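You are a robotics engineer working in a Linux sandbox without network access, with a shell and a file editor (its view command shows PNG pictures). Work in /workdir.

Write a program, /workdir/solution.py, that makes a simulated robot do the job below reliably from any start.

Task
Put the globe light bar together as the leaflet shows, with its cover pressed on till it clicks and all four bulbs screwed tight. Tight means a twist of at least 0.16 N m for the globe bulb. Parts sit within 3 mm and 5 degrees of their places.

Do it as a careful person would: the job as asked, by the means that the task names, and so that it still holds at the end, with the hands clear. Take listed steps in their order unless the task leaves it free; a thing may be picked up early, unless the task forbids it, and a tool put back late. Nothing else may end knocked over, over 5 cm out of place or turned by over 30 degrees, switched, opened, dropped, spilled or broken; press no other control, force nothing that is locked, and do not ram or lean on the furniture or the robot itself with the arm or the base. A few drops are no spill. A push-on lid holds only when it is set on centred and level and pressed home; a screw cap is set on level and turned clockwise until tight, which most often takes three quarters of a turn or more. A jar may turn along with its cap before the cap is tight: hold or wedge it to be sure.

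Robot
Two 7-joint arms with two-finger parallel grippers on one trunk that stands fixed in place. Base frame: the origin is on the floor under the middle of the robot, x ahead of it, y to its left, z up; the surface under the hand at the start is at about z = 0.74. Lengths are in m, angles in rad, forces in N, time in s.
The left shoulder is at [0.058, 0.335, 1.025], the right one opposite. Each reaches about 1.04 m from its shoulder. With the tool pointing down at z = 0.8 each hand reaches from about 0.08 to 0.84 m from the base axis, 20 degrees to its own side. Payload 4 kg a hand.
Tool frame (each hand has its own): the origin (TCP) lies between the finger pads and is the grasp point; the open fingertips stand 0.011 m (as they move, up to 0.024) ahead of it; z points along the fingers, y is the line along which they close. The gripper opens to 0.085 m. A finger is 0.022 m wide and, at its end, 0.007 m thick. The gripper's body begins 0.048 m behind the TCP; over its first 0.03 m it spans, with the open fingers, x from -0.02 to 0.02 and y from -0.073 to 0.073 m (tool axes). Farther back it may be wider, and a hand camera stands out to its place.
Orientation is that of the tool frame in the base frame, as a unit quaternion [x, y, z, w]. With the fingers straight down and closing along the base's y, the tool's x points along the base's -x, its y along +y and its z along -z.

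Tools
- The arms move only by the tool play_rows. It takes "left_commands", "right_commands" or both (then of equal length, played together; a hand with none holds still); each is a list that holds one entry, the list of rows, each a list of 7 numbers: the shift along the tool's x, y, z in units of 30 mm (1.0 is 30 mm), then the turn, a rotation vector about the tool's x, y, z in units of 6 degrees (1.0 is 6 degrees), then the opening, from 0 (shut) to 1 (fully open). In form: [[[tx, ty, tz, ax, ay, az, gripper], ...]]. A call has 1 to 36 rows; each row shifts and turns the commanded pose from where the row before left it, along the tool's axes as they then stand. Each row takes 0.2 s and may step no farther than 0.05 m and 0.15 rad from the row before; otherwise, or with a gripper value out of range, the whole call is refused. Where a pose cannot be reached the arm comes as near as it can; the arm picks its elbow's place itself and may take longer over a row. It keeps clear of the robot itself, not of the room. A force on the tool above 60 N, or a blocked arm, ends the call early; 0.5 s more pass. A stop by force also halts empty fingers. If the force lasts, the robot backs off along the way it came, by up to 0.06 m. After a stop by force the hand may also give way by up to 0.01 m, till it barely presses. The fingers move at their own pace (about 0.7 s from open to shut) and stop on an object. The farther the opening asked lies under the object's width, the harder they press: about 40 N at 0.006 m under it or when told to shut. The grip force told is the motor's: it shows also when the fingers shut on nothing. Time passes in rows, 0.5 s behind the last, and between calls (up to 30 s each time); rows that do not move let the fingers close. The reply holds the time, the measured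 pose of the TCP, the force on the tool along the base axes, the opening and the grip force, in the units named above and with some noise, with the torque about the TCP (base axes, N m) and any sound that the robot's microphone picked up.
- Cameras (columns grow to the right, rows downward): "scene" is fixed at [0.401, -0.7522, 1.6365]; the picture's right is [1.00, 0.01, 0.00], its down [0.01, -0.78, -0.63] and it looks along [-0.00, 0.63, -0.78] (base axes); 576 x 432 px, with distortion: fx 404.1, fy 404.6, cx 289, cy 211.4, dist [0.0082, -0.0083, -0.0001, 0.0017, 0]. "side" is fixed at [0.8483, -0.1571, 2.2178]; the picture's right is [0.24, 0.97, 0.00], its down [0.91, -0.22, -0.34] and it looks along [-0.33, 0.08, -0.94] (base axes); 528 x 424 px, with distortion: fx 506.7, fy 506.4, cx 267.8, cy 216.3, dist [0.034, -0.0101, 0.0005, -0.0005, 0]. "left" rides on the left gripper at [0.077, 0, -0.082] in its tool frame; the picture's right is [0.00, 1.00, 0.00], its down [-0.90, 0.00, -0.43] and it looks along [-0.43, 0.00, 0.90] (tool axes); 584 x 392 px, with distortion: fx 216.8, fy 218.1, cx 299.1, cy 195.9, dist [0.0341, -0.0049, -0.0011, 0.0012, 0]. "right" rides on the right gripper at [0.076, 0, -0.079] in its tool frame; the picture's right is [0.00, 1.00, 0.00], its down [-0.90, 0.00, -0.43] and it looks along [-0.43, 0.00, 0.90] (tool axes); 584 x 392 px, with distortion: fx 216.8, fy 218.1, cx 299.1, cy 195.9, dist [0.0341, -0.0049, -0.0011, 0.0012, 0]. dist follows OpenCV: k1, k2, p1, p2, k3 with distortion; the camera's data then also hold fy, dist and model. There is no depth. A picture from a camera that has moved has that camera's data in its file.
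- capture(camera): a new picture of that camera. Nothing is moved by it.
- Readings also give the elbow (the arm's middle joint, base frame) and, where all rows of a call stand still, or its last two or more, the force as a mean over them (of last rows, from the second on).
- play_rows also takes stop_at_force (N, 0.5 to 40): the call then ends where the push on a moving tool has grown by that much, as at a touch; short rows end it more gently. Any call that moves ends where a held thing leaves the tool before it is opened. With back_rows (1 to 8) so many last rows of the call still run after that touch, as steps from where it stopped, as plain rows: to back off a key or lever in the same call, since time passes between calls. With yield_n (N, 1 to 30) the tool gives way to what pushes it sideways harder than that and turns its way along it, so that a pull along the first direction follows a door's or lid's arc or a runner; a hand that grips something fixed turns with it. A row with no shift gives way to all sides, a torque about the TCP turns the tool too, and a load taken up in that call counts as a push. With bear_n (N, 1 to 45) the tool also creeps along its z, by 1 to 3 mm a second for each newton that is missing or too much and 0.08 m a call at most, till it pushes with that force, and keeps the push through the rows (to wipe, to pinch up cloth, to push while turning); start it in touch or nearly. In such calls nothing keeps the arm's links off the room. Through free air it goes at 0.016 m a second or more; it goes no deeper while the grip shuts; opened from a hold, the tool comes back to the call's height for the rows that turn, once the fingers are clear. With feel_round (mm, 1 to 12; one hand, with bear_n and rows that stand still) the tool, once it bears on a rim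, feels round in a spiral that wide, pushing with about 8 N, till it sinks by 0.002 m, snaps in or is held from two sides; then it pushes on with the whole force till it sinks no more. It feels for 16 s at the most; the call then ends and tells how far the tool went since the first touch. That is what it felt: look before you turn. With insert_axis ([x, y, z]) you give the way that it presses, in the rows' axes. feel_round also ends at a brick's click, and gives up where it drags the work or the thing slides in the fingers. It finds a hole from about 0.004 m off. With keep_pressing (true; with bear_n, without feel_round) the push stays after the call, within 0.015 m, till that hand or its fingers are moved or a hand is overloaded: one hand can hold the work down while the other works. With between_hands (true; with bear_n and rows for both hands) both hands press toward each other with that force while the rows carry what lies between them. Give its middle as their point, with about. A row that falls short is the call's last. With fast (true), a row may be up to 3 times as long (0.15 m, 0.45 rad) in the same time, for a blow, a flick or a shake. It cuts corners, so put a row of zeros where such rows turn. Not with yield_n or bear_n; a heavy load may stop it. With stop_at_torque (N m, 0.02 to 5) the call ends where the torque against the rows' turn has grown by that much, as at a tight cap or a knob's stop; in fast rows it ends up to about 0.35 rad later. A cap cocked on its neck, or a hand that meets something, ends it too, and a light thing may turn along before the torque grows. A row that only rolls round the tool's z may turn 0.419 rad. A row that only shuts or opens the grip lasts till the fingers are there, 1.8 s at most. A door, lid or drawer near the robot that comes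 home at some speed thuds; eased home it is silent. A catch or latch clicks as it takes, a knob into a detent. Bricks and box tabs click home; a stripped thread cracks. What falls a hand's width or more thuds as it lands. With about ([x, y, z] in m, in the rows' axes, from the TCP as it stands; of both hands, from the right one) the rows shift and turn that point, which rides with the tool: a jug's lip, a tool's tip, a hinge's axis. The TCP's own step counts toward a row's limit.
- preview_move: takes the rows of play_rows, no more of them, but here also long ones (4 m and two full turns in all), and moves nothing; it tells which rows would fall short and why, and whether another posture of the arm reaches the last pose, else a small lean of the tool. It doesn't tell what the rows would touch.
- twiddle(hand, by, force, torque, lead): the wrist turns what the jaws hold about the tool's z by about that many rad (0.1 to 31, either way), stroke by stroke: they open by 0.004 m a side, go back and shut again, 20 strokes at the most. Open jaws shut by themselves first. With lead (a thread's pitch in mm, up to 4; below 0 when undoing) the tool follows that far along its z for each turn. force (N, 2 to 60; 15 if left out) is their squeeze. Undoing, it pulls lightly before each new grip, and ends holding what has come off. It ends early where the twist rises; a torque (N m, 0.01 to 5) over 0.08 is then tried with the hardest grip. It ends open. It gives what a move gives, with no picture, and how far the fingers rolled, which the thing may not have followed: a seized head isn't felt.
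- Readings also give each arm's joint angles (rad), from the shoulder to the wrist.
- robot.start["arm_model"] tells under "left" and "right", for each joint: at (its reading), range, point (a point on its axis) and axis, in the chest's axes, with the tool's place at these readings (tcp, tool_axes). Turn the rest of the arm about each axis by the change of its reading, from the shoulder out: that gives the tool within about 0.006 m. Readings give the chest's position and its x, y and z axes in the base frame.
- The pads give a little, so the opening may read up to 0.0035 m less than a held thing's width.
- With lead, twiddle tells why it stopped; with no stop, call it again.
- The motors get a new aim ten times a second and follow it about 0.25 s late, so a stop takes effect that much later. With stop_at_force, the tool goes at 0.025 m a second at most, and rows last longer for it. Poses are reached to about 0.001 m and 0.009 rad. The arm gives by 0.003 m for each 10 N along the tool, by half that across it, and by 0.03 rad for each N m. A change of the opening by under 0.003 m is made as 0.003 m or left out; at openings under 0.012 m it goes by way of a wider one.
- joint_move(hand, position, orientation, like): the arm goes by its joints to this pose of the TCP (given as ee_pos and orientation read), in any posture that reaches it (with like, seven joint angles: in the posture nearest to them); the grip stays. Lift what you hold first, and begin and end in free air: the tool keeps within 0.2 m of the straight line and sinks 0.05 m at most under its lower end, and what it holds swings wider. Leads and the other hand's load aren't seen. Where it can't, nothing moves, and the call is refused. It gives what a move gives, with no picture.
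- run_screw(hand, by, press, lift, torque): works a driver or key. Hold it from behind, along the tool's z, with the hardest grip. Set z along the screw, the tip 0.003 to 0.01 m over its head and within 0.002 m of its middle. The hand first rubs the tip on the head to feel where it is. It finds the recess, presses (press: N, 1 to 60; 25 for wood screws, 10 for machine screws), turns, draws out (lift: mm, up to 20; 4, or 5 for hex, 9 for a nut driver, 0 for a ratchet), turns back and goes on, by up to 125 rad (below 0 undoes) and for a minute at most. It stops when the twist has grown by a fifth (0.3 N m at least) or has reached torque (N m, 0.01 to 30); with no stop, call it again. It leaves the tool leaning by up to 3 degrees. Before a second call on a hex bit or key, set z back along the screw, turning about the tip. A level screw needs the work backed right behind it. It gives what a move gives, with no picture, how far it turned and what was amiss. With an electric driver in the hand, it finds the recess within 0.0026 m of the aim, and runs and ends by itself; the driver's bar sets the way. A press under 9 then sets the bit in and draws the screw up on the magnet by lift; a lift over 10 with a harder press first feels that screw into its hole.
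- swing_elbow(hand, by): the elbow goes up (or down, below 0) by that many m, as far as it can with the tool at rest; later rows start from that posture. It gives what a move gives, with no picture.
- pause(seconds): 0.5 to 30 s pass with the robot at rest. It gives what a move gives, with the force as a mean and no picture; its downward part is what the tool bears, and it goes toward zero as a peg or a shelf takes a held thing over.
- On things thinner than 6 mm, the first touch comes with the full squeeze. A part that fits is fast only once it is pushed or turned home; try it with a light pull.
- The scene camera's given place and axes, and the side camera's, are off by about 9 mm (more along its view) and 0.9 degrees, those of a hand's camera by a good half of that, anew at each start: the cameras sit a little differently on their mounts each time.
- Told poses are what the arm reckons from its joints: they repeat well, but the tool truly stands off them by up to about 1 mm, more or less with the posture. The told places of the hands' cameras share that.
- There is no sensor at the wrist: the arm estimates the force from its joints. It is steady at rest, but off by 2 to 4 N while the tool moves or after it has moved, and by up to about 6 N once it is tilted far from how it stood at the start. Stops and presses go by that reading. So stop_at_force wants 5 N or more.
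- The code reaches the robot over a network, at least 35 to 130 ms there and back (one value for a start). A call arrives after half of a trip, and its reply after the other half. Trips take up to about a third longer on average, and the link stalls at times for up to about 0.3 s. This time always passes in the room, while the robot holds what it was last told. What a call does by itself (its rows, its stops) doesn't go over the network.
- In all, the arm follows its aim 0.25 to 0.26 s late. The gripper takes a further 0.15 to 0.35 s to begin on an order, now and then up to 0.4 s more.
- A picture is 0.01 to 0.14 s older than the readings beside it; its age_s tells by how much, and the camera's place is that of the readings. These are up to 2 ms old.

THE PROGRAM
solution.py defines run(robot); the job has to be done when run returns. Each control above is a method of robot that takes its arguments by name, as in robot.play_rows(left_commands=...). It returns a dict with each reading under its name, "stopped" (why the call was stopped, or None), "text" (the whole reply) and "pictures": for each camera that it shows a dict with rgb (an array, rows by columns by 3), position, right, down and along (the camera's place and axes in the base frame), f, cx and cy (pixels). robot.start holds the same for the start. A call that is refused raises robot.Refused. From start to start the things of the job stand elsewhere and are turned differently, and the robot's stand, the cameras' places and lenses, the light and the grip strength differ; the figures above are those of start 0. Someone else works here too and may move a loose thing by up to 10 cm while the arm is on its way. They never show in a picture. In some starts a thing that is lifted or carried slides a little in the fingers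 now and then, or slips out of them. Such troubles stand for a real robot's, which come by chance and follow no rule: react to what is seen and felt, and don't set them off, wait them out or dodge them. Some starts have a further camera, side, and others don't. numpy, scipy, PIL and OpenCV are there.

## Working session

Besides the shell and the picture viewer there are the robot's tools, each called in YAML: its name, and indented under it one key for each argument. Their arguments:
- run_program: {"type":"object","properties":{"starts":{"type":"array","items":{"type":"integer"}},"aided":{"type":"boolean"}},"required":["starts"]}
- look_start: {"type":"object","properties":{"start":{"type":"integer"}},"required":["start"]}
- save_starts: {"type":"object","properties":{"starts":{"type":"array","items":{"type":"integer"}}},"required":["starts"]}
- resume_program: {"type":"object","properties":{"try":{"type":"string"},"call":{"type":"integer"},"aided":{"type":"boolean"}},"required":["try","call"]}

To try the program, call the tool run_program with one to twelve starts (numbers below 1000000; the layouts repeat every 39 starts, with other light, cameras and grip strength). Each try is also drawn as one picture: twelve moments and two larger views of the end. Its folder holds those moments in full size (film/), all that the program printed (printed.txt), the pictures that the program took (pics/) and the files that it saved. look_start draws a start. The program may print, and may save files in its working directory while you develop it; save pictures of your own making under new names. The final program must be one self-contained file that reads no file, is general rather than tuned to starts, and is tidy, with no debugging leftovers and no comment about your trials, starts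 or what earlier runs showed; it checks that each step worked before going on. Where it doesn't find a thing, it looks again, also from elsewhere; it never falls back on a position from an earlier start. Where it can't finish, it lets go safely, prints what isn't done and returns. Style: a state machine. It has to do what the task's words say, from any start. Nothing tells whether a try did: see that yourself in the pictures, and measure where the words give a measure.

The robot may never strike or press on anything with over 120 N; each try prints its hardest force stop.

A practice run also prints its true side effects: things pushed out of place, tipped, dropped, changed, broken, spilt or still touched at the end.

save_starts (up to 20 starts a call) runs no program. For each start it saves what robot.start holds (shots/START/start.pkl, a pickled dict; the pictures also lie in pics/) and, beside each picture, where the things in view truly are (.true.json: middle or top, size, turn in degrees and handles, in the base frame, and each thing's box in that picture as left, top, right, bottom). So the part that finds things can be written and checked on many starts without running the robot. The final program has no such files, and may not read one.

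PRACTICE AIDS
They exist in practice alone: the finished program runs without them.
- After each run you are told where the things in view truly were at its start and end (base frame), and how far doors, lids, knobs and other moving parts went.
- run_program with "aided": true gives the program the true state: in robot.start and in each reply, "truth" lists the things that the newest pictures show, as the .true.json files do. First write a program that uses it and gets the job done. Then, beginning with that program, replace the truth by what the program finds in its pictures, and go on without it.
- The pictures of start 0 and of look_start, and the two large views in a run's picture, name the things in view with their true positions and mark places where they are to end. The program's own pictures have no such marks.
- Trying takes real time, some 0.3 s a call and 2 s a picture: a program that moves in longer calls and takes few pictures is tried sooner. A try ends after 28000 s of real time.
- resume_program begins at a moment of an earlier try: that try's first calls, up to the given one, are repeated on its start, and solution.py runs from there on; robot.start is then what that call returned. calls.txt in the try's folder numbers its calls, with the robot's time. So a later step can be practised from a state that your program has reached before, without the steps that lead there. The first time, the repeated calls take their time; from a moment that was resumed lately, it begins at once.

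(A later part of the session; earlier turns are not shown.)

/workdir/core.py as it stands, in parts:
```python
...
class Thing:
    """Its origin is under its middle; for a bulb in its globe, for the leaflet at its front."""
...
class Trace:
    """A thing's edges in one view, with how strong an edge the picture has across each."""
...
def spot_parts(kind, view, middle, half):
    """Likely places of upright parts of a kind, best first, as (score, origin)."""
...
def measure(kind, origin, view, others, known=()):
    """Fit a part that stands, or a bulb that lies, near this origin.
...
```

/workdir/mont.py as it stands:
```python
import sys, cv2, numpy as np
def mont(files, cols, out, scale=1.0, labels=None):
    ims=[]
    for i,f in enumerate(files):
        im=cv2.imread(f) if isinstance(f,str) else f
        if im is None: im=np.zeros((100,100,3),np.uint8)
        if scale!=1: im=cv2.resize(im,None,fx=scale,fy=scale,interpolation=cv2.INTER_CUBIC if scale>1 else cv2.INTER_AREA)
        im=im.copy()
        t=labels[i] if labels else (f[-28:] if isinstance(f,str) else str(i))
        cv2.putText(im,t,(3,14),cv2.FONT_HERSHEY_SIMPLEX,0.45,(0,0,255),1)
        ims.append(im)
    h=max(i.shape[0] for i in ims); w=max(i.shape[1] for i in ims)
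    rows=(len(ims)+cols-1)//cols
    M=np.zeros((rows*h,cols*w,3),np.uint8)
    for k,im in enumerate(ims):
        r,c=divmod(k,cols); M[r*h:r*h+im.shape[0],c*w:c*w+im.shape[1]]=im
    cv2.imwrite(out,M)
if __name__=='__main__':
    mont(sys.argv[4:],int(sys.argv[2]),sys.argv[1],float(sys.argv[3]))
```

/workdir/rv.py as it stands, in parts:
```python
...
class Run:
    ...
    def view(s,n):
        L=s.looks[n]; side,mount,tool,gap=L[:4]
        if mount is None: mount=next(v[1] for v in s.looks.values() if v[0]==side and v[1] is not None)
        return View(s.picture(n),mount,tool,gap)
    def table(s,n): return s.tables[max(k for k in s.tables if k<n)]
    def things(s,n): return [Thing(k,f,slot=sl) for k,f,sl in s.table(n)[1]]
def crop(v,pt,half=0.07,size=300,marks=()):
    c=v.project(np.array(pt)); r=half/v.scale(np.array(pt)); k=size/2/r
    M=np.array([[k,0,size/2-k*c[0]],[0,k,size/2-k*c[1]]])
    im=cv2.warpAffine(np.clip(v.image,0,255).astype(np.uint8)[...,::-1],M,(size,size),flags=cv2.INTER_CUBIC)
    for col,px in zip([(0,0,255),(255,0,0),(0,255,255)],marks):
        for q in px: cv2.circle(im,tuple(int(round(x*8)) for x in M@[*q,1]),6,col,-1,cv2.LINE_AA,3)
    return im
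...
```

run_program:
  starts: [3,4,5,6,8,9,10,11,12,13,14,15]
  aided: true

```text
start 3: the program ran to its end; ended at 1669 s after 935 calls; force stops 0; side effects: mirror clip carton tipped; mirror clip carton was pushed out of place; picture: runs/016_start3/film.png
truly, at the start (base frame, m): porcelain lampholder middle [0.479, -0.243, 0.762], turned 82.0 degrees; brass sleeve middle [0.921, -0.359, 0.753], turned 123.0 degrees; porcelain lampholder middle [0.52, -0.202, 0.762], turned -131.0 degrees; brass sleeve middle [0.878, -0.311, 0.753], turned 165.0 degrees; porcelain lampholder middle [0.497, -0.759, 0.762], turned -47.0 degrees; brass sleeve middle [0.245, -0.592, 0.753], turned 115.0 degrees; porcelain lampholder middle [0.317, -0.511, 0.762], turned 123.0 degrees; brass sleeve middle [0.219, -0.784, 0.753], turned -160.0 degrees; chrome cover middle [0.507, -0.339, 0.75], turned 45.0 degrees; globe bulb middle [0.648, -0.509, 0.76], turned -160.0 degrees; globe bulb middle [0.702, -0.113, 0.76], turned -175.0 degrees; globe bulb middle [0.219, -0.501, 0.76], turned -117.0 degrees; globe bulb middle [0.416, -0.634, 0.76], turned 108.0 degrees; light bar leaflet middle [0.734, -0.626, 0.873], turned -141.0 degrees
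truly, at the end (base frame, m): porcelain lampholder middle [0.488, -0.485, 0.766], turned 44.0 degrees; brass sleeve middle [0.623, -0.351, 0.776], turned 153.0 degrees; porcelain lampholder middle [0.555, -0.418, 0.766], turned -135.0 degrees; brass sleeve middle [0.555, -0.418, 0.776], turned 137.0 degrees; porcelain lampholder middle [0.623, -0.351, 0.766], turned -45.0 degrees; brass sleeve middle [0.421, -0.552, 0.776], turned 140.0 degrees; porcelain lampholder middle [0.421, -0.552, 0.766], turned 134.0 degrees; brass sleeve middle [0.488, -0.485, 0.776], turned -114.0 degrees; chrome cover middle [0.522, -0.451, 0.753], turned 45.0 degrees; globe bulb middle [0.488, -0.485, 0.807], turned -102.0 degrees; globe bulb middle [0.555, -0.418, 0.807], turned 88.0 degrees; globe bulb middle [0.421, -0.552, 0.807], turned -163.0 degrees; globe bulb middle [0.416, -0.634, 0.76], turned 108.0 degrees
Not done: 1 bulb(s) not mounted
calls 935 real 1736

start 4: the program ran to its end; ended at 583 s after 326 calls; force stops 0; side effects: none; picture: runs/016_start4/film.png
truly, at the start (base frame, m): porcelain lampholder middle [0.651, 0.119, 0.762], turned 79.0 degrees; brass sleeve middle [0.443, 0.139, 0.753], turned -55.0 degrees; porcelain lampholder middle [0.678, 0.386, 0.762], turned 161.0 degrees; brass sleeve middle [0.394, -0.036, 0.753], turned 23.0 degrees; porcelain lampholder middle [0.516, -0.418, 0.762], turned -95.0 degrees; brass sleeve middle [0.538, -0.171, 0.753], turned 4.0 degrees; porcelain lampholder middle [0.765, -0.39, 0.762], turned 35.0 degrees; brass sleeve middle [0.672, -0.16, 0.753], turned 152.0 degrees; chrome cover middle [0.468, -0.1, 0.75], turned -90.0 degrees; globe bulb middle [0.686, 0.072, 0.76], turned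 4.0 degrees; globe bulb middle [0.868, 0.158, 0.76], turned 5.0 degrees; globe bulb middle [0.673, -0.281, 0.76], turned 30.0 degrees; globe bulb middle [0.533, -0.515, 0.76], turned 49.0 degrees; light bar leaflet middle [0.857, -0.132, 0.873], turned -83.0 degrees
truly, at the end (base frame, m): porcelain lampholder middle [0.588, 0.042, 0.766], turned 91.0 degrees; brass sleeve middle [0.443, 0.139, 0.753], turned -55.0 degrees; porcelain lampholder middle [0.588, -0.053, 0.766], turned 90.0 degrees; brass sleeve middle [0.394, -0.036, 0.753], turned 23.0 degrees; porcelain lampholder middle [0.588, -0.243, 0.766], turned -90.0 degrees; brass sleeve middle [0.538, -0.171, 0.753], turned 4.0 degrees; porcelain lampholder middle [0.784, -0.423, 0.755], turned 25.0 degrees; brass sleeve middle [0.672, -0.16, 0.753], turned 152.0 degrees; chrome cover middle [0.468, -0.1, 0.75], turned -90.0 degrees; globe bulb middle [0.686, 0.071, 0.76], turned 4.0 degrees; globe bulb middle [0.868, 0.158, 0.76], turned 5.0 degrees; globe bulb middle [0.673, -0.281, 0.76], turned 30.0 degrees; globe bulb middle [0.533, -0.515, 0.76], turned 49.0 degrees
carry: stopped in row 4 (right hand): the held thing left the tool; the commanded pose is now the measured one
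Not done: 1 holder(s) not mounted; 1 cover(s) not mounted; 4 sleeve(s) not mounted; 4 bulb(s) not mounted
calls 326 real 791

start 5: the program ran to its end; ended at 978 s after 396 calls; force stops 0; side effects: none; picture: runs/016_start5/film.png
truly, at the start (base frame, m): porcelain lampholder middle [0.549, 0.293, 0.762], turned -54.0 degrees; brass sleeve middle [0.493, 0.145, 0.753], turned -71.0 degrees; porcelain lampholder middle [0.522, 0.405, 0.762], turned -103.0 degrees; brass sleeve middle [0.619, 0.25, 0.753], turned -80.0 degrees; porcelain lampholder middle [0.503, 0.036, 0.762], turned 90.0 degrees; brass sleeve middle [0.483, -0.108, 0.753], turned -42.0 degrees; porcelain lampholder middle [0.764, -0.152, 0.762], turned 7.0 degrees; brass sleeve middle [0.792, -0.078, 0.753], turned -137.0 degrees; chrome cover middle [0.568, 0.0, 0.75], turned -90.0 degrees; globe bulb middle [0.645, 0.079, 0.766], turned 125.0 degrees; globe bulb middle [0.782, 0.074, 0.76], turned -64.0 degrees; globe bulb middle [0.796, -0.222, 0.76], turned 175.0 degrees; globe bulb middle [0.665, -0.23, 0.76], turned -66.0 degrees
truly, at the end (base frame, m): porcelain lampholder middle [0.688, 0.047, 0.766], turned -91.0 degrees; brass sleeve middle [0.688, 0.143, 0.776], turned -72.0 degrees; porcelain lampholder middle [0.688, 0.142, 0.766], turned -91.0 degrees; brass sleeve middle [0.688, 0.048, 0.776], turned -109.0 degrees; porcelain lampholder middle [0.688, -0.048, 0.766], turned 90.0 degrees; brass sleeve middle [0.688, -0.048, 0.776], turned -42.0 degrees; porcelain lampholder middle [0.688, -0.143, 0.766], turned -1.0 degrees; brass sleeve middle [0.688, -0.142, 0.776], turned -152.0 degrees; chrome cover middle [0.688, 0.0, 0.753], turned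 -90.0 degrees; globe bulb middle [0.688, 0.047, 0.807], turned 139.0 degrees; globe bulb middle [0.688, 0.142, 0.807], turned -124.0 degrees; globe bulb middle [0.688, -0.048, 0.807], turned 168.0 degrees; globe bulb middle [0.688, -0.143, 0.807], turned -127.0 degrees
Done.
calls 396 real 1108

start 6: the program ran to its end; ended at 1046 s after 433 calls; force stops 0; side effects: none; picture: runs/016_start6/film.png
truly, at the start (base frame, m): porcelain lampholder middle [0.571, 0.167, 0.762], turned -2.0 degrees; brass sleeve middle [0.445, 0.392, 0.753], turned 98.0 degrees; porcelain lampholder middle [0.334, 0.276, 0.762], turned 128.0 degrees; brass sleeve middle [0.331, 0.447, 0.753], turned -178.0 degrees; porcelain lampholder middle [0.445, -0.227, 0.762], turned -14.0 degrees; brass sleeve middle [0.457, -0.432, 0.753], turned -141.0 degrees; porcelain lampholder middle [0.665, -0.413, 0.762], turned -126.0 degrees; brass sleeve middle [0.405, -0.047, 0.753], turned -15.0 degrees; chrome cover middle [0.333, 0.048, 0.75], turned -89.0 degrees; globe bulb middle [0.527, 0.276, 0.76], turned -122.0 degrees; globe bulb middle [0.4, 0.181, 0.76], turned 116.0 degrees; globe bulb middle [0.591, 0.019, 0.76], turned -158.0 degrees; globe bulb middle [0.631, -0.248, 0.76], turned 85.0 degrees; light bar leaflet middle [0.778, 0.002, 0.873], turned -92.0 degrees
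truly, at the end (base frame, m): porcelain lampholder middle [0.488, 0.097, 0.766], turned -1.0 degrees; brass sleeve middle [0.488, 0.098, 0.776], turned 54.0 degrees; porcelain lampholder middle [0.488, 0.192, 0.766], turned 179.0 degrees; brass sleeve middle [0.488, 0.193, 0.776], turned 137.0 degrees; brass sleeve middle [0.488, -0.092, 0.776], turned -112.0 degrees; porcelain lampholder middle [0.488, 0.002, 0.766], turned -89.0 degrees; brass sleeve middle [0.488, 0.002, 0.776], turned 0.0 degrees; chrome cover middle [0.488, 0.05, 0.753], turned -90.0 degrees; globe bulb middle [0.488, 0.002, 0.807], turned 157.0 degrees; globe bulb middle [0.488, 0.192, 0.807], turned -155.0 degrees; globe bulb middle [0.488, 0.097, 0.807], turned -158.0 degrees; globe bulb middle [0.488, -0.092, 0.807], turned 108.0 degrees
Done.
calls 433 real 1228

start 8: the program ran to its end; ended at 1013 s after 428 calls; force stops 0; side effects: none; picture: runs/016_start8/film.png
truly, at the start (base frame, m): porcelain lampholder middle [0.728, 0.162, 0.762], turned -28.0 degrees; brass sleeve middle [0.516, 0.507, 0.753], turned -130.0 degrees; porcelain lampholder middle [0.644, 0.362, 0.762], turned -9.0 degrees; brass sleeve middle [0.573, 0.062, 0.753], turned -4.0 degrees; porcelain lampholder middle [0.476, -0.295, 0.762], turned 88.0 degrees; brass sleeve middle [0.705, 0.002, 0.753], turned 70.0 degrees; porcelain lampholder middle [0.777, -0.159, 0.762], turned -37.0 degrees; brass sleeve middle [0.597, -0.397, 0.753], turned -3.0 degrees; chrome cover middle [0.475, 0.019, 0.75], turned -90.0 degrees; globe bulb middle [0.755, 0.28, 0.76], turned 36.0 degrees; globe bulb middle [0.682, 0.506, 0.76], turned 21.0 degrees; globe bulb middle [0.867, -0.323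, 0.76], turned -172.0 degrees; globe bulb middle [0.683, -0.115, 0.766], turned -44.0 degrees
truly, at the end (base frame, m): porcelain lampholder middle [0.638, 0.097, 0.766], turned -1.0 degrees; brass sleeve middle [0.638, 0.098, 0.776], turned -175.0 degrees; porcelain lampholder middle [0.638, 0.192, 0.766], turned 1.0 degrees; brass sleeve middle [0.638, 0.193, 0.776], turned 12.0 degrees; porcelain lampholder middle [0.638, -0.093, 0.766], turned 90.0 degrees; brass sleeve middle [0.638, 0.002, 0.776], turned 69.0 degrees; porcelain lampholder middle [0.638, 0.002, 0.766], turned -2.0 degrees; brass sleeve middle [0.638, -0.092, 0.776], turned 26.0 degrees; chrome cover middle [0.638, 0.05, 0.752], turned -90.0 degrees; globe bulb middle [0.638, 0.097, 0.807], turned 63.0 degrees; globe bulb middle [0.638, 0.192, 0.807], turned -18.0 degrees; globe bulb middle [0.638, 0.002, 0.807], turned -84.0 degrees; globe bulb middle [0.638, -0.093, 0.807], turned 119.0 degrees
Done.
calls 428 real 1190

start 9: the program ran to its end; ended at 912 s after 351 calls; force stops 0; side effects: none; picture: runs/016_start9/film.png
truly, at the start (base frame, m): porcelain lampholder middle [0.478, 0.464, 0.762], turned -151.0 degrees; brass sleeve middle [0.377, 0.362, 0.753], turned -37.0 degrees; porcelain lampholder middle [0.518, 0.301, 0.762], turned 59.0 degrees; brass sleeve middle [0.428, 0.293, 0.753], turned -39.0 degrees; porcelain lampholder middle [0.43, -0.339, 0.762], turned 63.0 degrees; brass sleeve middle [0.482, -0.1, 0.753], turned -24.0 degrees; porcelain lampholder middle [0.52, -0.424, 0.762], turned -26.0 degrees; brass sleeve middle [0.38, -0.23, 0.753], turned -155.0 degrees; chrome cover middle [0.394, 0.064, 0.75], turned -93.0 degrees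; globe bulb middle [0.63, 0.014, 0.76], turned 112.0 degrees; globe bulb middle [0.615, 0.508, 0.76], turned 112.0 degrees; globe bulb middle [0.606, -0.197, 0.76], turned 113.0 degrees; globe bulb middle [0.485, -0.269, 0.76], turned 178.0 degrees; light bar leaflet middle [0.797, 0.101, 0.873], turned -91.0 degrees
truly, at the end (base frame, m): porcelain lampholder middle [0.538, 0.142, 0.766], turned 180.0 degrees; brass sleeve middle [0.538, 0.143, 0.776], turned -66.0 degrees; porcelain lampholder middle [0.538, 0.047, 0.766], turned 0.0 degrees; brass sleeve middle [0.538, 0.047, 0.776], turned -69.0 degrees; porcelain lampholder middle [0.538, -0.142, 0.766], turned 90.0 degrees; brass sleeve middle [0.538, -0.142, 0.776], turned -25.0 degrees; porcelain lampholder middle [0.538, -0.048, 0.766], turned -2.0 degrees; brass sleeve middle [0.538, -0.047, 0.776], turned -141.0 degrees; chrome cover middle [0.538, 0.0, 0.753], turned -90.0 degrees; globe bulb middle [0.538, 0.047, 0.807], turned 158.0 degrees; globe bulb middle [0.538, 0.142, 0.807], turned 101.0 degrees; globe bulb middle [0.538, -0.048, 0.807], turned 156.0 degrees; globe bulb middle [0.538, -0.142, 0.807], turned 169.0 degrees
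finish: the arm fell short
Done.
calls 351 real 1095

start 10: the program ran to its end; ended at 971 s after 373 calls; force stops 0; side effects: none; picture: runs/016_start10/film.png
truly, at the start (base frame, m): porcelain lampholder middle [0.711, 0.344, 0.762], turned 63.0 degrees; brass sleeve middle [0.652, -0.096, 0.753], turned 88.0 degrees; porcelain lampholder middle [0.857, 0.15, 0.762], turned 34.0 degrees; brass sleeve middle [0.439, 0.173, 0.753], turned -161.0 degrees; porcelain lampholder middle [0.579, -0.511, 0.762], turned 1.0 degrees; brass sleeve middle [0.653, -0.283, 0.753], turned 157.0 degrees; porcelain lampholder middle [0.48, -0.481, 0.762], turned 87.0 degrees; brass sleeve middle [0.669, -0.576, 0.753], turned 162.0 degrees; chrome cover middle [0.478, -0.142, 0.75], turned -74.0 degrees; globe bulb middle [0.615, 0.129, 0.76], turned 56.0 degrees; globe bulb middle [0.536, 0.265, 0.76], turned 131.0 degrees; globe bulb middle [0.477, -0.419, 0.76], turned -12.0 degrees; globe bulb middle [0.772, -0.413, 0.76], turned -81.0 degrees
truly, at the end (base frame, m): porcelain lampholder middle [0.588, 0.043, 0.766], turned 0.0 degrees; brass sleeve middle [0.588, -0.147, 0.776], turned 89.0 degrees; porcelain lampholder middle [0.588, -0.053, 0.766], turned 0.0 degrees; brass sleeve middle [0.588, 0.042, 0.776], turned -160.0 degrees; porcelain lampholder middle [0.588, -0.148, 0.766], turned 1.0 degrees; brass sleeve middle [0.588, -0.242, 0.776], turned 155.0 degrees; porcelain lampholder middle [0.588, -0.242, 0.766], turned 89.0 degrees; brass sleeve middle [0.588, -0.052, 0.776], turned -153.0 degrees; chrome cover middle [0.588, -0.1, 0.753], turned -90.0 degrees; globe bulb middle [0.588, 0.043, 0.807], turned 108.0 degrees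; globe bulb middle [0.588, -0.053, 0.807], turned -151.0 degrees; globe bulb middle [0.588, -0.242, 0.807], turned -74.0 degrees; globe bulb middle [0.588, -0.148, 0.807], turned -66.0 degrees
Done.
calls 373 real 1095

start 11: the program ran to its end; ended at 713 s after 429 calls; force stops 0; side effects: none; picture: runs/016_start11/film.png
truly, at the start (base frame, m): porcelain lampholder middle [0.541, 0.382, 0.762], turned -75.0 degrees; brass sleeve middle [0.539, 0.2, 0.753], turned -17.0 degrees; porcelain lampholder middle [0.708, 0.068, 0.762], turned 81.0 degrees; brass sleeve middle [0.587, 0.044, 0.753], turned -105.0 degrees; porcelain lampholder middle [0.448, -0.114, 0.762], turned 168.0 degrees; brass sleeve middle [0.526, -0.3, 0.753], turned -114.0 degrees; porcelain lampholder middle [0.589, -0.237, 0.762], turned -10.0 degrees; brass sleeve middle [0.73, -0.167, 0.753], turned -66.0 degrees; chrome cover middle [0.521, -0.026, 0.75], turned -90.0 degrees; globe bulb middle [0.76, 0.191, 0.76], turned 107.0 degrees; globe bulb middle [0.857, 0.426, 0.76], turned 56.0 degrees; globe bulb middle [0.787, -0.374, 0.76], turned -57.0 degrees; globe bulb middle [0.699, -0.028, 0.76], turned -179.0 degrees
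truly, at the end (base frame, m): porcelain lampholder middle [0.638, 0.142, 0.766], turned -90.0 degrees; brass sleeve middle [0.638, 0.142, 0.776], turned -16.0 degrees; porcelain lampholder middle [0.638, 0.048, 0.766], turned 91.0 degrees; brass sleeve middle [0.638, -0.048, 0.776], turned -120.0 degrees; porcelain lampholder middle [0.638, -0.047, 0.766], turned -180.0 degrees; brass sleeve middle [0.638, -0.142, 0.776], turned -99.0 degrees; porcelain lampholder middle [0.638, -0.143, 0.766], turned -1.0 degrees; brass sleeve middle [0.745, -0.148, 0.758], turned -56.0 degrees; chrome cover middle [0.638, 0.0, 0.753], turned -90.0 degrees; globe bulb middle [0.76, 0.191, 0.76], turned 107.0 degrees; globe bulb middle [0.857, 0.426, 0.76], turned 56.0 degrees; globe bulb middle [0.787, -0.374, 0.76], turned -57.0 degrees; globe bulb middle [0.611, -0.371, 0.76], turned 56.0 degrees
carry: stopped in row 5 (left hand): the held thing left the tool; the commanded pose is now the measured one
Not done: 1 sleeve(s) not mounted; 4 bulb(s) not mounted
calls 429 real 966

start 12: the program ran to its end; ended at 1003 s after 476 calls; force stops 0; side effects: none; picture: runs/016_start12/film.png
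truly, at the start (base frame, m): porcelain lampholder middle [0.456, 0.118, 0.762], turned -64.0 degrees; brass sleeve middle [0.591, 0.175, 0.753], turned 28.0 degrees; porcelain lampholder middle [0.552, 0.378, 0.762], turned -17.0 degrees; brass sleeve middle [0.723, 0.114, 0.753], turned -28.0 degrees; porcelain lampholder middle [0.622, -0.18, 0.762], turned 92.0 degrees; brass sleeve middle [0.814, -0.102, 0.753], turned -27.0 degrees; porcelain lampholder middle [0.565, -0.203, 0.762], turned -68.0 degrees; brass sleeve middle [0.468, -0.127, 0.753], turned -107.0 degrees; chrome cover middle [0.518, 0.1, 0.75], turned -90.0 degrees; globe bulb middle [0.55, 0.509, 0.76], turned 106.0 degrees; globe bulb middle [0.618, 0.365, 0.76], turned 5.0 degrees; globe bulb middle [0.595, -0.35, 0.76], turned -35.0 degrees; globe bulb middle [0.704, -0.136, 0.767], turned 75.0 degrees
truly, at the end (base frame, m): porcelain lampholder middle [0.456, 0.118, 0.762], turned -64.0 degrees; brass sleeve middle [0.591, 0.175, 0.753], turned 28.0 degrees; porcelain lampholder middle [0.552, 0.378, 0.762], turned -17.0 degrees; brass sleeve middle [0.723, 0.114, 0.753], turned -28.0 degrees; porcelain lampholder middle [0.622, -0.18, 0.762], turned 92.0 degrees; brass sleeve middle [0.814, -0.102, 0.753], turned -27.0 degrees; porcelain lampholder middle [0.565, -0.203, 0.762], turned -68.0 degrees; brass sleeve middle [0.468, -0.127, 0.753], turned -107.0 degrees; chrome cover middle [0.518, 0.1, 0.75], turned -90.0 degrees; globe bulb middle [0.55, 0.509, 0.76], turned 106.0 degrees; globe bulb middle [0.618, 0.365, 0.76], turned 5.0 degrees; globe bulb middle [0.595, -0.35, 0.76], turned -35.0 degrees; globe bulb middle [0.704, -0.136, 0.767], turned 75.0 degrees
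survey: the arm fell short
survey: the arm fell short
survey: the arm fell short
survey: the arm fell short
survey: the arm fell short
survey: the arm fell short
survey: the arm fell short
survey: the arm fell short
survey: the arm fell short
survey: the arm fell short
survey: the arm fell short
survey: the arm fell short
survey: the arm fell short
survey: the arm fell short
survey: the arm fell short
survey: the arm fell short
survey: the arm fell short
survey: the arm fell short
survey: the arm fell short
survey: the arm fell short
survey: the arm fell short
survey: the arm fell short
survey: the arm fell short
survey: the arm fell short
survey: the arm fell short
Not done: 4 holder(s) not mounted; 1 cover(s) not mounted; 4 sleeve(s) not mounted; 4 bulb(s) not mounted
calls 476 real 1027

start 13: the program ran to its end; ended at 1167 s after 569 calls; force stops 0; side effects: none; picture: runs/016_start13/film.png
truly, at the start (base frame, m): porcelain lampholder middle [0.462, 0.293, 0.762], turned 103.0 degrees; brass sleeve middle [0.336, 0.38, 0.753], turned 102.0 degrees; porcelain lampholder middle [0.549, 0.072, 0.762], turned 22.0 degrees; brass sleeve middle [0.718, 0.418, 0.753], turned -148.0 degrees; porcelain lampholder middle [0.339, -0.228, 0.762], turned 72.0 degrees; brass sleeve middle [0.363, -0.163, 0.753], turned 50.0 degrees; porcelain lampholder middle [0.561, -0.153, 0.762], turned 92.0 degrees; brass sleeve middle [0.471, -0.45, 0.753], turned -166.0 degrees; chrome cover middle [0.371, 0.102, 0.75], turned -89.0 degrees; globe bulb middle [0.389, 0.495, 0.76], turned 64.0 degrees; globe bulb middle [0.583, 0.205, 0.76], turned 9.0 degrees; globe bulb middle [0.623, -0.304, 0.76], turned 77.0 degrees; globe bulb middle [0.708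, -0.363, 0.76], turned 33.0 degrees; light bar leaflet middle [0.706, 0.034, 0.873], turned -90.0 degrees; wire nut pot cap middle [0.877, 0.476, 0.792], turned -92.0 degrees; wire nut pot middle [0.877, 0.476, 0.768], turned -92.0 degrees
truly, at the end (base frame, m): porcelain lampholder middle [0.488, 0.142, 0.766], turned 90.0 degrees; brass sleeve middle [0.488, 0.142, 0.776], turned 72.0 degrees; porcelain lampholder middle [0.488, 0.047, 0.766], turned 0.0 degrees; brass sleeve middle [0.488, 0.048, 0.776], turned 167.0 degrees; porcelain lampholder middle [0.488, -0.143, 0.766], turned 89.0 degrees; brass sleeve middle [0.488, -0.142, 0.776], turned 50.0 degrees; porcelain lampholder middle [0.488, -0.048, 0.766], turned 90.0 degrees; brass sleeve middle [0.488, -0.048, 0.776], turned -122.0 degrees; chrome cover middle [0.488, 0.0, 0.753], turned -90.0 degrees; globe bulb middle [0.488, 0.142, 0.807], turned 51.0 degrees; globe bulb middle [0.488, 0.047, 0.807], turned -85.0 degrees; globe bulb middle [0.488, -0.048, 0.807], turned 133.0 degrees; globe bulb middle [0.488, -0.143, 0.807], turned 91.0 degrees
Done.
calls 569 real 1293

start 14: the program ran to its end; ended at 947 s after 364 calls; force stops 0; side effects: none; picture: runs/016_start14/film.png
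truly, at the start (base frame, m): porcelain lampholder middle [0.721, -0.042, 0.762], turned 44.0 degrees; brass sleeve middle [0.597, 0.218, 0.753], turned 124.0 degrees; porcelain lampholder middle [0.509, 0.234, 0.762], turned 85.0 degrees; brass sleeve middle [0.539, 0.362, 0.753], turned 104.0 degrees; porcelain lampholder middle [0.551, -0.329, 0.762], turned 109.0 degrees; brass sleeve middle [0.816, -0.303, 0.753], turned 122.0 degrees; porcelain lampholder middle [0.589, -0.395, 0.762], turned -166.0 degrees; brass sleeve middle [0.442, -0.349, 0.753], turned 9.0 degrees; chrome cover middle [0.455, -0.078, 0.75], turned -99.0 degrees; globe bulb middle [0.698, 0.077, 0.76], turned 25.0 degrees; globe bulb middle [0.627, 0.402, 0.76], turned -126.0 degrees; globe bulb middle [0.711, -0.158, 0.76], turned -32.0 degrees; globe bulb middle [0.799, -0.375, 0.76], turned 92.0 degrees
truly, at the end (base frame, m): porcelain lampholder middle [0.588, -0.003, 0.766], turned 91.0 degrees; brass sleeve middle [0.588, 0.092, 0.776], turned 124.0 degrees; porcelain lampholder middle [0.588, 0.092, 0.766], turned 91.0 degrees; brass sleeve middle [0.588, -0.003, 0.776], turned 74.0 degrees; porcelain lampholder middle [0.588, -0.193, 0.766], turned 91.0 degrees; brass sleeve middle [0.588, -0.097, 0.776], turned 134.0 degrees; porcelain lampholder middle [0.588, -0.098, 0.766], turned -89.0 degrees; brass sleeve middle [0.588, -0.193, 0.776], turned 24.0 degrees; chrome cover middle [0.588, -0.05, 0.753], turned -90.0 degrees; globe bulb middle [0.588, -0.003, 0.807], turned 59.0 degrees; globe bulb middle [0.588, 0.092, 0.807], turned -168.0 degrees; globe bulb middle [0.588, -0.193, 0.807], turned -59.0 degrees; globe bulb middle [0.588, -0.098, 0.807], turned 165.0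 degrees
Done.
calls 364 real 1094

start 15: the program ran to its end; ended at 966 s after 560 calls; force stops 0; side effects: none; picture: runs/016_start15/film.png
truly, at the start (base frame, m): porcelain lampholder middle [0.525, 0.351, 0.762], turned -22.0 degrees; brass sleeve middle [0.702, 0.012, 0.753], turned -97.0 degrees; porcelain lampholder middle [0.465, 0.045, 0.762], turned 162.0 degrees; brass sleeve middle [0.69, 0.169, 0.753], turned 34.0 degrees; porcelain lampholder middle [0.355, -0.309, 0.762], turned -168.0 degrees; brass sleeve middle [0.568, -0.261, 0.753], turned 5.0 degrees; porcelain lampholder middle [0.53, -0.378, 0.762], turned -158.0 degrees; brass sleeve middle [0.46, -0.478, 0.753], turned -70.0 degrees; chrome cover middle [0.389, -0.004, 0.75], turned 87.0 degrees; globe bulb middle [0.63, 0.363, 0.768], turned 97.0 degrees; globe bulb middle [0.506, 0.25, 0.76], turned -16.0 degrees; globe bulb middle [0.462, -0.278, 0.76], turned 133.0 degrees; globe bulb middle [0.389, -0.479, 0.76], turned -97.0 degrees; light bar leaflet middle [0.853, -0.063, 0.873], turned -91.0 degrees
truly, at the end (base frame, m): porcelain lampholder middle [0.538, -0.003, 0.766], turned -90.0 degrees; brass sleeve middle [0.538, -0.003, 0.776], turned -97.0 degrees; porcelain lampholder middle [0.538, 0.093, 0.766], turned 180.0 degrees; brass sleeve middle [0.538, 0.093, 0.776], turned 33.0 degrees; porcelain lampholder middle [0.538, -0.192, 0.766], turned -180.0 degrees; brass sleeve middle [0.538, -0.192, 0.776], turned 20.0 degrees; porcelain lampholder middle [0.538, -0.097, 0.766], turned -89.0 degrees; brass sleeve middle [0.538, -0.097, 0.776], turned -27.0 degrees; chrome cover middle [0.538, -0.05, 0.753], turned 90.0 degrees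; globe bulb middle [0.63, 0.363, 0.768], turned 97.0 degrees; globe bulb middle [0.506, 0.25, 0.76], turned -16.0 degrees; globe bulb middle [0.538, -0.192, 0.807], turned 164.0 degrees; globe bulb middle [0.538, -0.097, 0.807], turned -51.0 degrees
Not done: 2 bulb(s) not mounted
calls 560 real 1160
```

```bash
cd /workdir; for s in 3 4 5 6 8 9 10 11 13 14 15; do python3 brief.py 016_start$s | tail -1 | sed "s/^/$s: /" | cut -c1-1100; done
```

```text
3: y-135.0 |#17 Rh3^v |#38 Rh2 [look_round#42] |#48 Rh2^vv |#74 Rh1^v |#94 Rh0^vv |#120 Rc0^v [press#138] SNAP32 |#145 Rs3^v |#164 Rs2^v |#183 Rs1^ ERR(-2.8,-0.5,-2.6) ERR(-3.3,2.6,-3.6) vvv ERR(-2.9,2.4,-4.0) vvv ERR(-3.5,2.6,-4.0) vv |#234 Rs0^ S0.00 v |#255 Rb3^v t14 t4! |#285 Rb2^v t18 t1! |#314 Rb> |#318 Rb> |#322 Rb> |#326 Rb> |#330 Rb> |#334 Rb> |#338 Rb>^ |#355 Rb1^v t18 t1! |#385 Rb> |#389 Rb> |#393 Rb> |#397 Rb> |#401 Rb> |#405 Rb> |#409 Rb> |#413 Rb> |#417 Rb> |#421 Rb> |#425 Rb> |#429 Rb> |#433 Rb> |#437 Rb> |#441 Rb> [search#444] |#457 Rb> |#461 Rb> |#465 Rb> |#469 Rb> |#473 Rb> |#477 Rb> |#481 Rb> |#485 Rb> |#489 Rb> |#493 Rb> |#497 Rb> [look_round#499] [search#504] |#527 Rb> |#531 Rb> |#535 Rb> |#539 Rb> |#543 Rb> |#547 Rb> |#551 Rb> |#555 Rb> |#559 Rb> |#563 Rb> [search#566] |#589 Rb> |#593 Rb> |#597 Rb> |#601 Rb> |#605 Rb> |#609 Rb> |#613 Rb> |#617 Rb> |#621 Rb> |#625 Rb> [search#628] |#651 Rb> |#655 Rb> |#659 Rb> |#663 Rb> |#667 Rb> |#671 Rb> |#675 Rb> |#679 Rb> |#683 Rb> |#687 Rb> [search#690] |#715 Rb> |#720 Rb> |#724 Rb> |#728 Rb> |#732 Rb> |#736 Rb> |#740 Rb> |#
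4: y-89.9 y-89.9 |#33 Lh0^vvvv |#68 Lh1^v |#90 Rh3 [look_round#94] |#100 Rh3^v |#121 Rh2^ STOP#129 [recover#129] [look_round#130] [search#135] [search#158] [search#181] [search#204] [search#227] [search#253] [search#276] [search#299] [search#325] [finish#325]
5: y-90.0 y-90.0 |#33 Lb>^ |#50 Lb>^ |#67 Lh0^v |#86 Lh1^v |#106 Lh2^v |#127 Lh3^v |#146 Lc0^v [press#166] SNAP20 |#172 Ls0^v |#193 Ls1^v |#212 Ls2^v |#233 Ls3^ S0.00 v |#254 Rb3^vvv t14 t5! |#292 Lb0^v t14 t5! |#320 Lb1^v t17 t1! |#349 Rb>^ |#366 Rb2^v t18 t1! [finish#395]
6: y-90.0 y-90.0 |#32 Lh0^v |#53 Lh1^v |#74 Rh3^vvvvvvvvvv [search#139] |#150 Rh2^v |#171 Rc0^v [press#191] SNAP32 |#199 Ls0^v |#218 Ls1^v |#237 Ls2^v |#257 Rs3^v |#279 Lb0 [look_round#283] |#289 Lb0 [look_round#293] |#299 Lb0^v t17 t2! |#329 Lb1^v t14 t4! |#358 Rb3^v t18 t1! |#388 Lb>^ |#405 Lb2^v t14 t5! [finish#432]
8: y-89.9 y-89.8 |#32 Rb>^ |#49 Rh3^vv |#72 Rh2^v |#92 Lh0^vvv |#123 Lh1^vvvv |#161 Lc0^vvv [press#190] SNAP32 |#197 Ls0^v |#216 Ls1^v |#237 Ls2^v |#257 Rs3^v |#277 Rb3^v t17 t2! |#306 Lb0^v t14 t5! |#334 Lb>^ |#351 Lb1^v t17 t2! |#381 Rb>^ |#398 Rb2^v t14 t5! [finish#427]
9: y-90.1 y-90.0 |#31 Lh0^v |#50 Lh1^v |#71 Rh3^v |#92 Rh2^v |#112 Rc0^vvvv [press#147] SNAP20 |#153 Rs3^v |#172 Rs2^v |#192 Ls0^v |#212 Ls1^v |#234 Rb3^v t18 t1! |#261 Rb2^v t18 t1! |#287 Rb1^v t17 t1! |#317 Lb0 |#321 Lb0^v t15 t4! [finish#350]
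10: y-90.0 y-90.1 |#35 Rh3^vv |#59 Rh2^v |#81 Lh0^v |#101 Lh1^vv |#127 Rc0^v [press#147] SNAP32 |#154 Rs3^v |#173 Rs2^v |#195 Ls0^v |#216 Rs1^v |#236 Rb3^v t15 t4! |#263 Lb0 [look_round#267] |#273 Lb0^v t17 t2! |#299 Lb1^v t14 t5! |#329 Rb>^ |#346 Rb2^v t18 t1! [finish#372]
11: y-89.9 y-90.0 |#32 Rb>^ |#49 Rh3^v |#68 Rh2^vv |#94 Rh1^v |#115 Lh0^v |#136 Lc0^v [press#156] SNAP32 |#164 Rs3^ ERR(1.3,2.5,-0.4) v |#184 Rs2^ ERR(2.3,1.0,-0.2) v |#206 Ls0^v |#226 Ls1^ STOP#234 [recover#234] [look_round#235] [search#240] [search#264] [search#288] [search#311] [search#334] [search#358] [search#381] [search#404] [search#428] [finish#428]
13: y-89.9 y-89.9 |#32 Lh0^v |#52 Lh1^v |#72 Rh3^v |#91 Rh2^v |#112 Rc0^v [press#132] SNAP32 |#139 Rs3^v |#160 Rs2^ ERR(-0.1,2.7,-0.6) v |#182 Ls0 [look_round#186] |#192 Ls0^v |#211 Ls1^v |#230 Lb0^v t17 t2! |#259 Rb3^v t17 t2! |#288 Rb>^ |#305 Rb2^v t17 t2! |#333 Lb> [look_round#337] |#343 Lb> [look_round#347] |#353 Lb> [look_round#357] |#363 Lb> [look_round#367] |#373 Lb> [look_round#377] |#383 Lb> [look_round#387] |#393 Lb> [look_round#397] |#403 Lb> [look_round#407] |#413 Lb> [look_round#417] |#423 Lb> [look_round#427] |#433 Lb> [look_round#437] |#443 Lb> [look_round#447] |#453 Lb> [look_round#457] |#463 Lb> [look_round#467] |#473 Lb> [look_round#477] |#483 Lb> [look_round#487] |#493 Lb> [look_round#497] |#503 Lb> [look_round#507] |#513 Lb> [look_round#517] |#523 Lb>^ |#540 Lb1^v t17 t1! [finish#568]
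14: y-89.9 y-90.0 |#31 Lh0^v |#53 Rh3^ ERR(1.3,2.4,0.5) v |#72 Rh2^v |#91 Rh1^vv |#116 Rc0^vvv [press#145] SNAP32 |#152 Rs3^ ERR(2.2,2.3,-0.4) v |#174 Ls0^v |#195 Ls1^v |#216 Rs2^ ERR(2.5,2.3,-0.5) S0.00 v |#236 Rb3^v t15 t4! |#264 Rb2 |#269 Lb0^v t14 t5! |#297 Lb1 [look_round#301] |#307 Lb1^v t17 t2! |#335 Rb2^v t18 t1! [finish#363]
15: y-89.8 y-89.9 |#32 Lh0^v |#53 Lh1^v |#75 Rh3^v |#95 Rh2^v |#116 Rc0^vvvvvv [press#162] SNAP32 |#169 Rs3^v |#188 Rs2^v |#209 Rs1^v |#230 Rs0^v |#251 Rb3^v t18 t1! |#278 Rb2^v t15 t4! |#310 Lb0 [look_round#314] |#320 Lb0 [look_round#324] |#330 Lb0 [look_round#334] |#340 Lb0 [look_round#344] |#350 Lb0 [look_round#354] |#360 Lb0 [look_round#364] |#370 Lb0 [look_round#374] |#380 Lb0 [look_round#384] |#390 Lb0 [look_round#394] |#400 Lb0 [look_round#404] |#410 Lb0 [look_round#414] |#420 Lb0 [look_round#424] |#430 Lb0 [look_round#434] |#440 Lb0 [look_round#444] |#450 Lb0 [look_round#454] |#460 Lb0 [look_round#464] |#470 Lb0 [look_round#474] |#480 Lb0 [look_round#484] |#490 Lb0 [look_round#494] |#500 Lb0 [look_round#504] |#510 Lb0 [look_round#514] |#520 Lb0 [look_round#524] |#530 Lb0 [look_round#534] |#540 Lb0 [look_round#544] |#550 Lb0 [look_round#554] [finish#559]
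```

```bash
cd /workdir && cat > t_sees.py <<'E'
from rv import *
ims=[];lab=[]
for d,ns in (('016_start15',(314,324)),('016_start13',(186,337,347)),('016_start6',(283,)),('016_start10',(267,)),('016_start14',(301,)),('016_start3',(42,499)),('016_start4',(94,))):
    r=Run(d)
    for n in ns:
        st,th,pl=r.table(n); v=r.view(n); k=pl[0]; t=Thing(k,pl[1])
        others=[x for x in r.things(n) if np.linalg.norm(x.point-t.point)>.004]
        o=t.point if k=='bulb' else t.point
        sp=spot_parts(k,v,t.point,0.03); m=measure(k,sp[0][1] if sp else o,v,others,[t])
        ims.append(crop(v,t.middle,.08,250,[Trace(k,m.frame,v,others,3).pixels])); lab.append('%s %d s%.2f q%.2f n%d'%(d[9:],n,sp[0][0] if sp else 0,m.quality,m.count))
mont(ims,4,'v/m2.png',1,lab)
E
python3 t_sees.py
```

```text
(no output)
```

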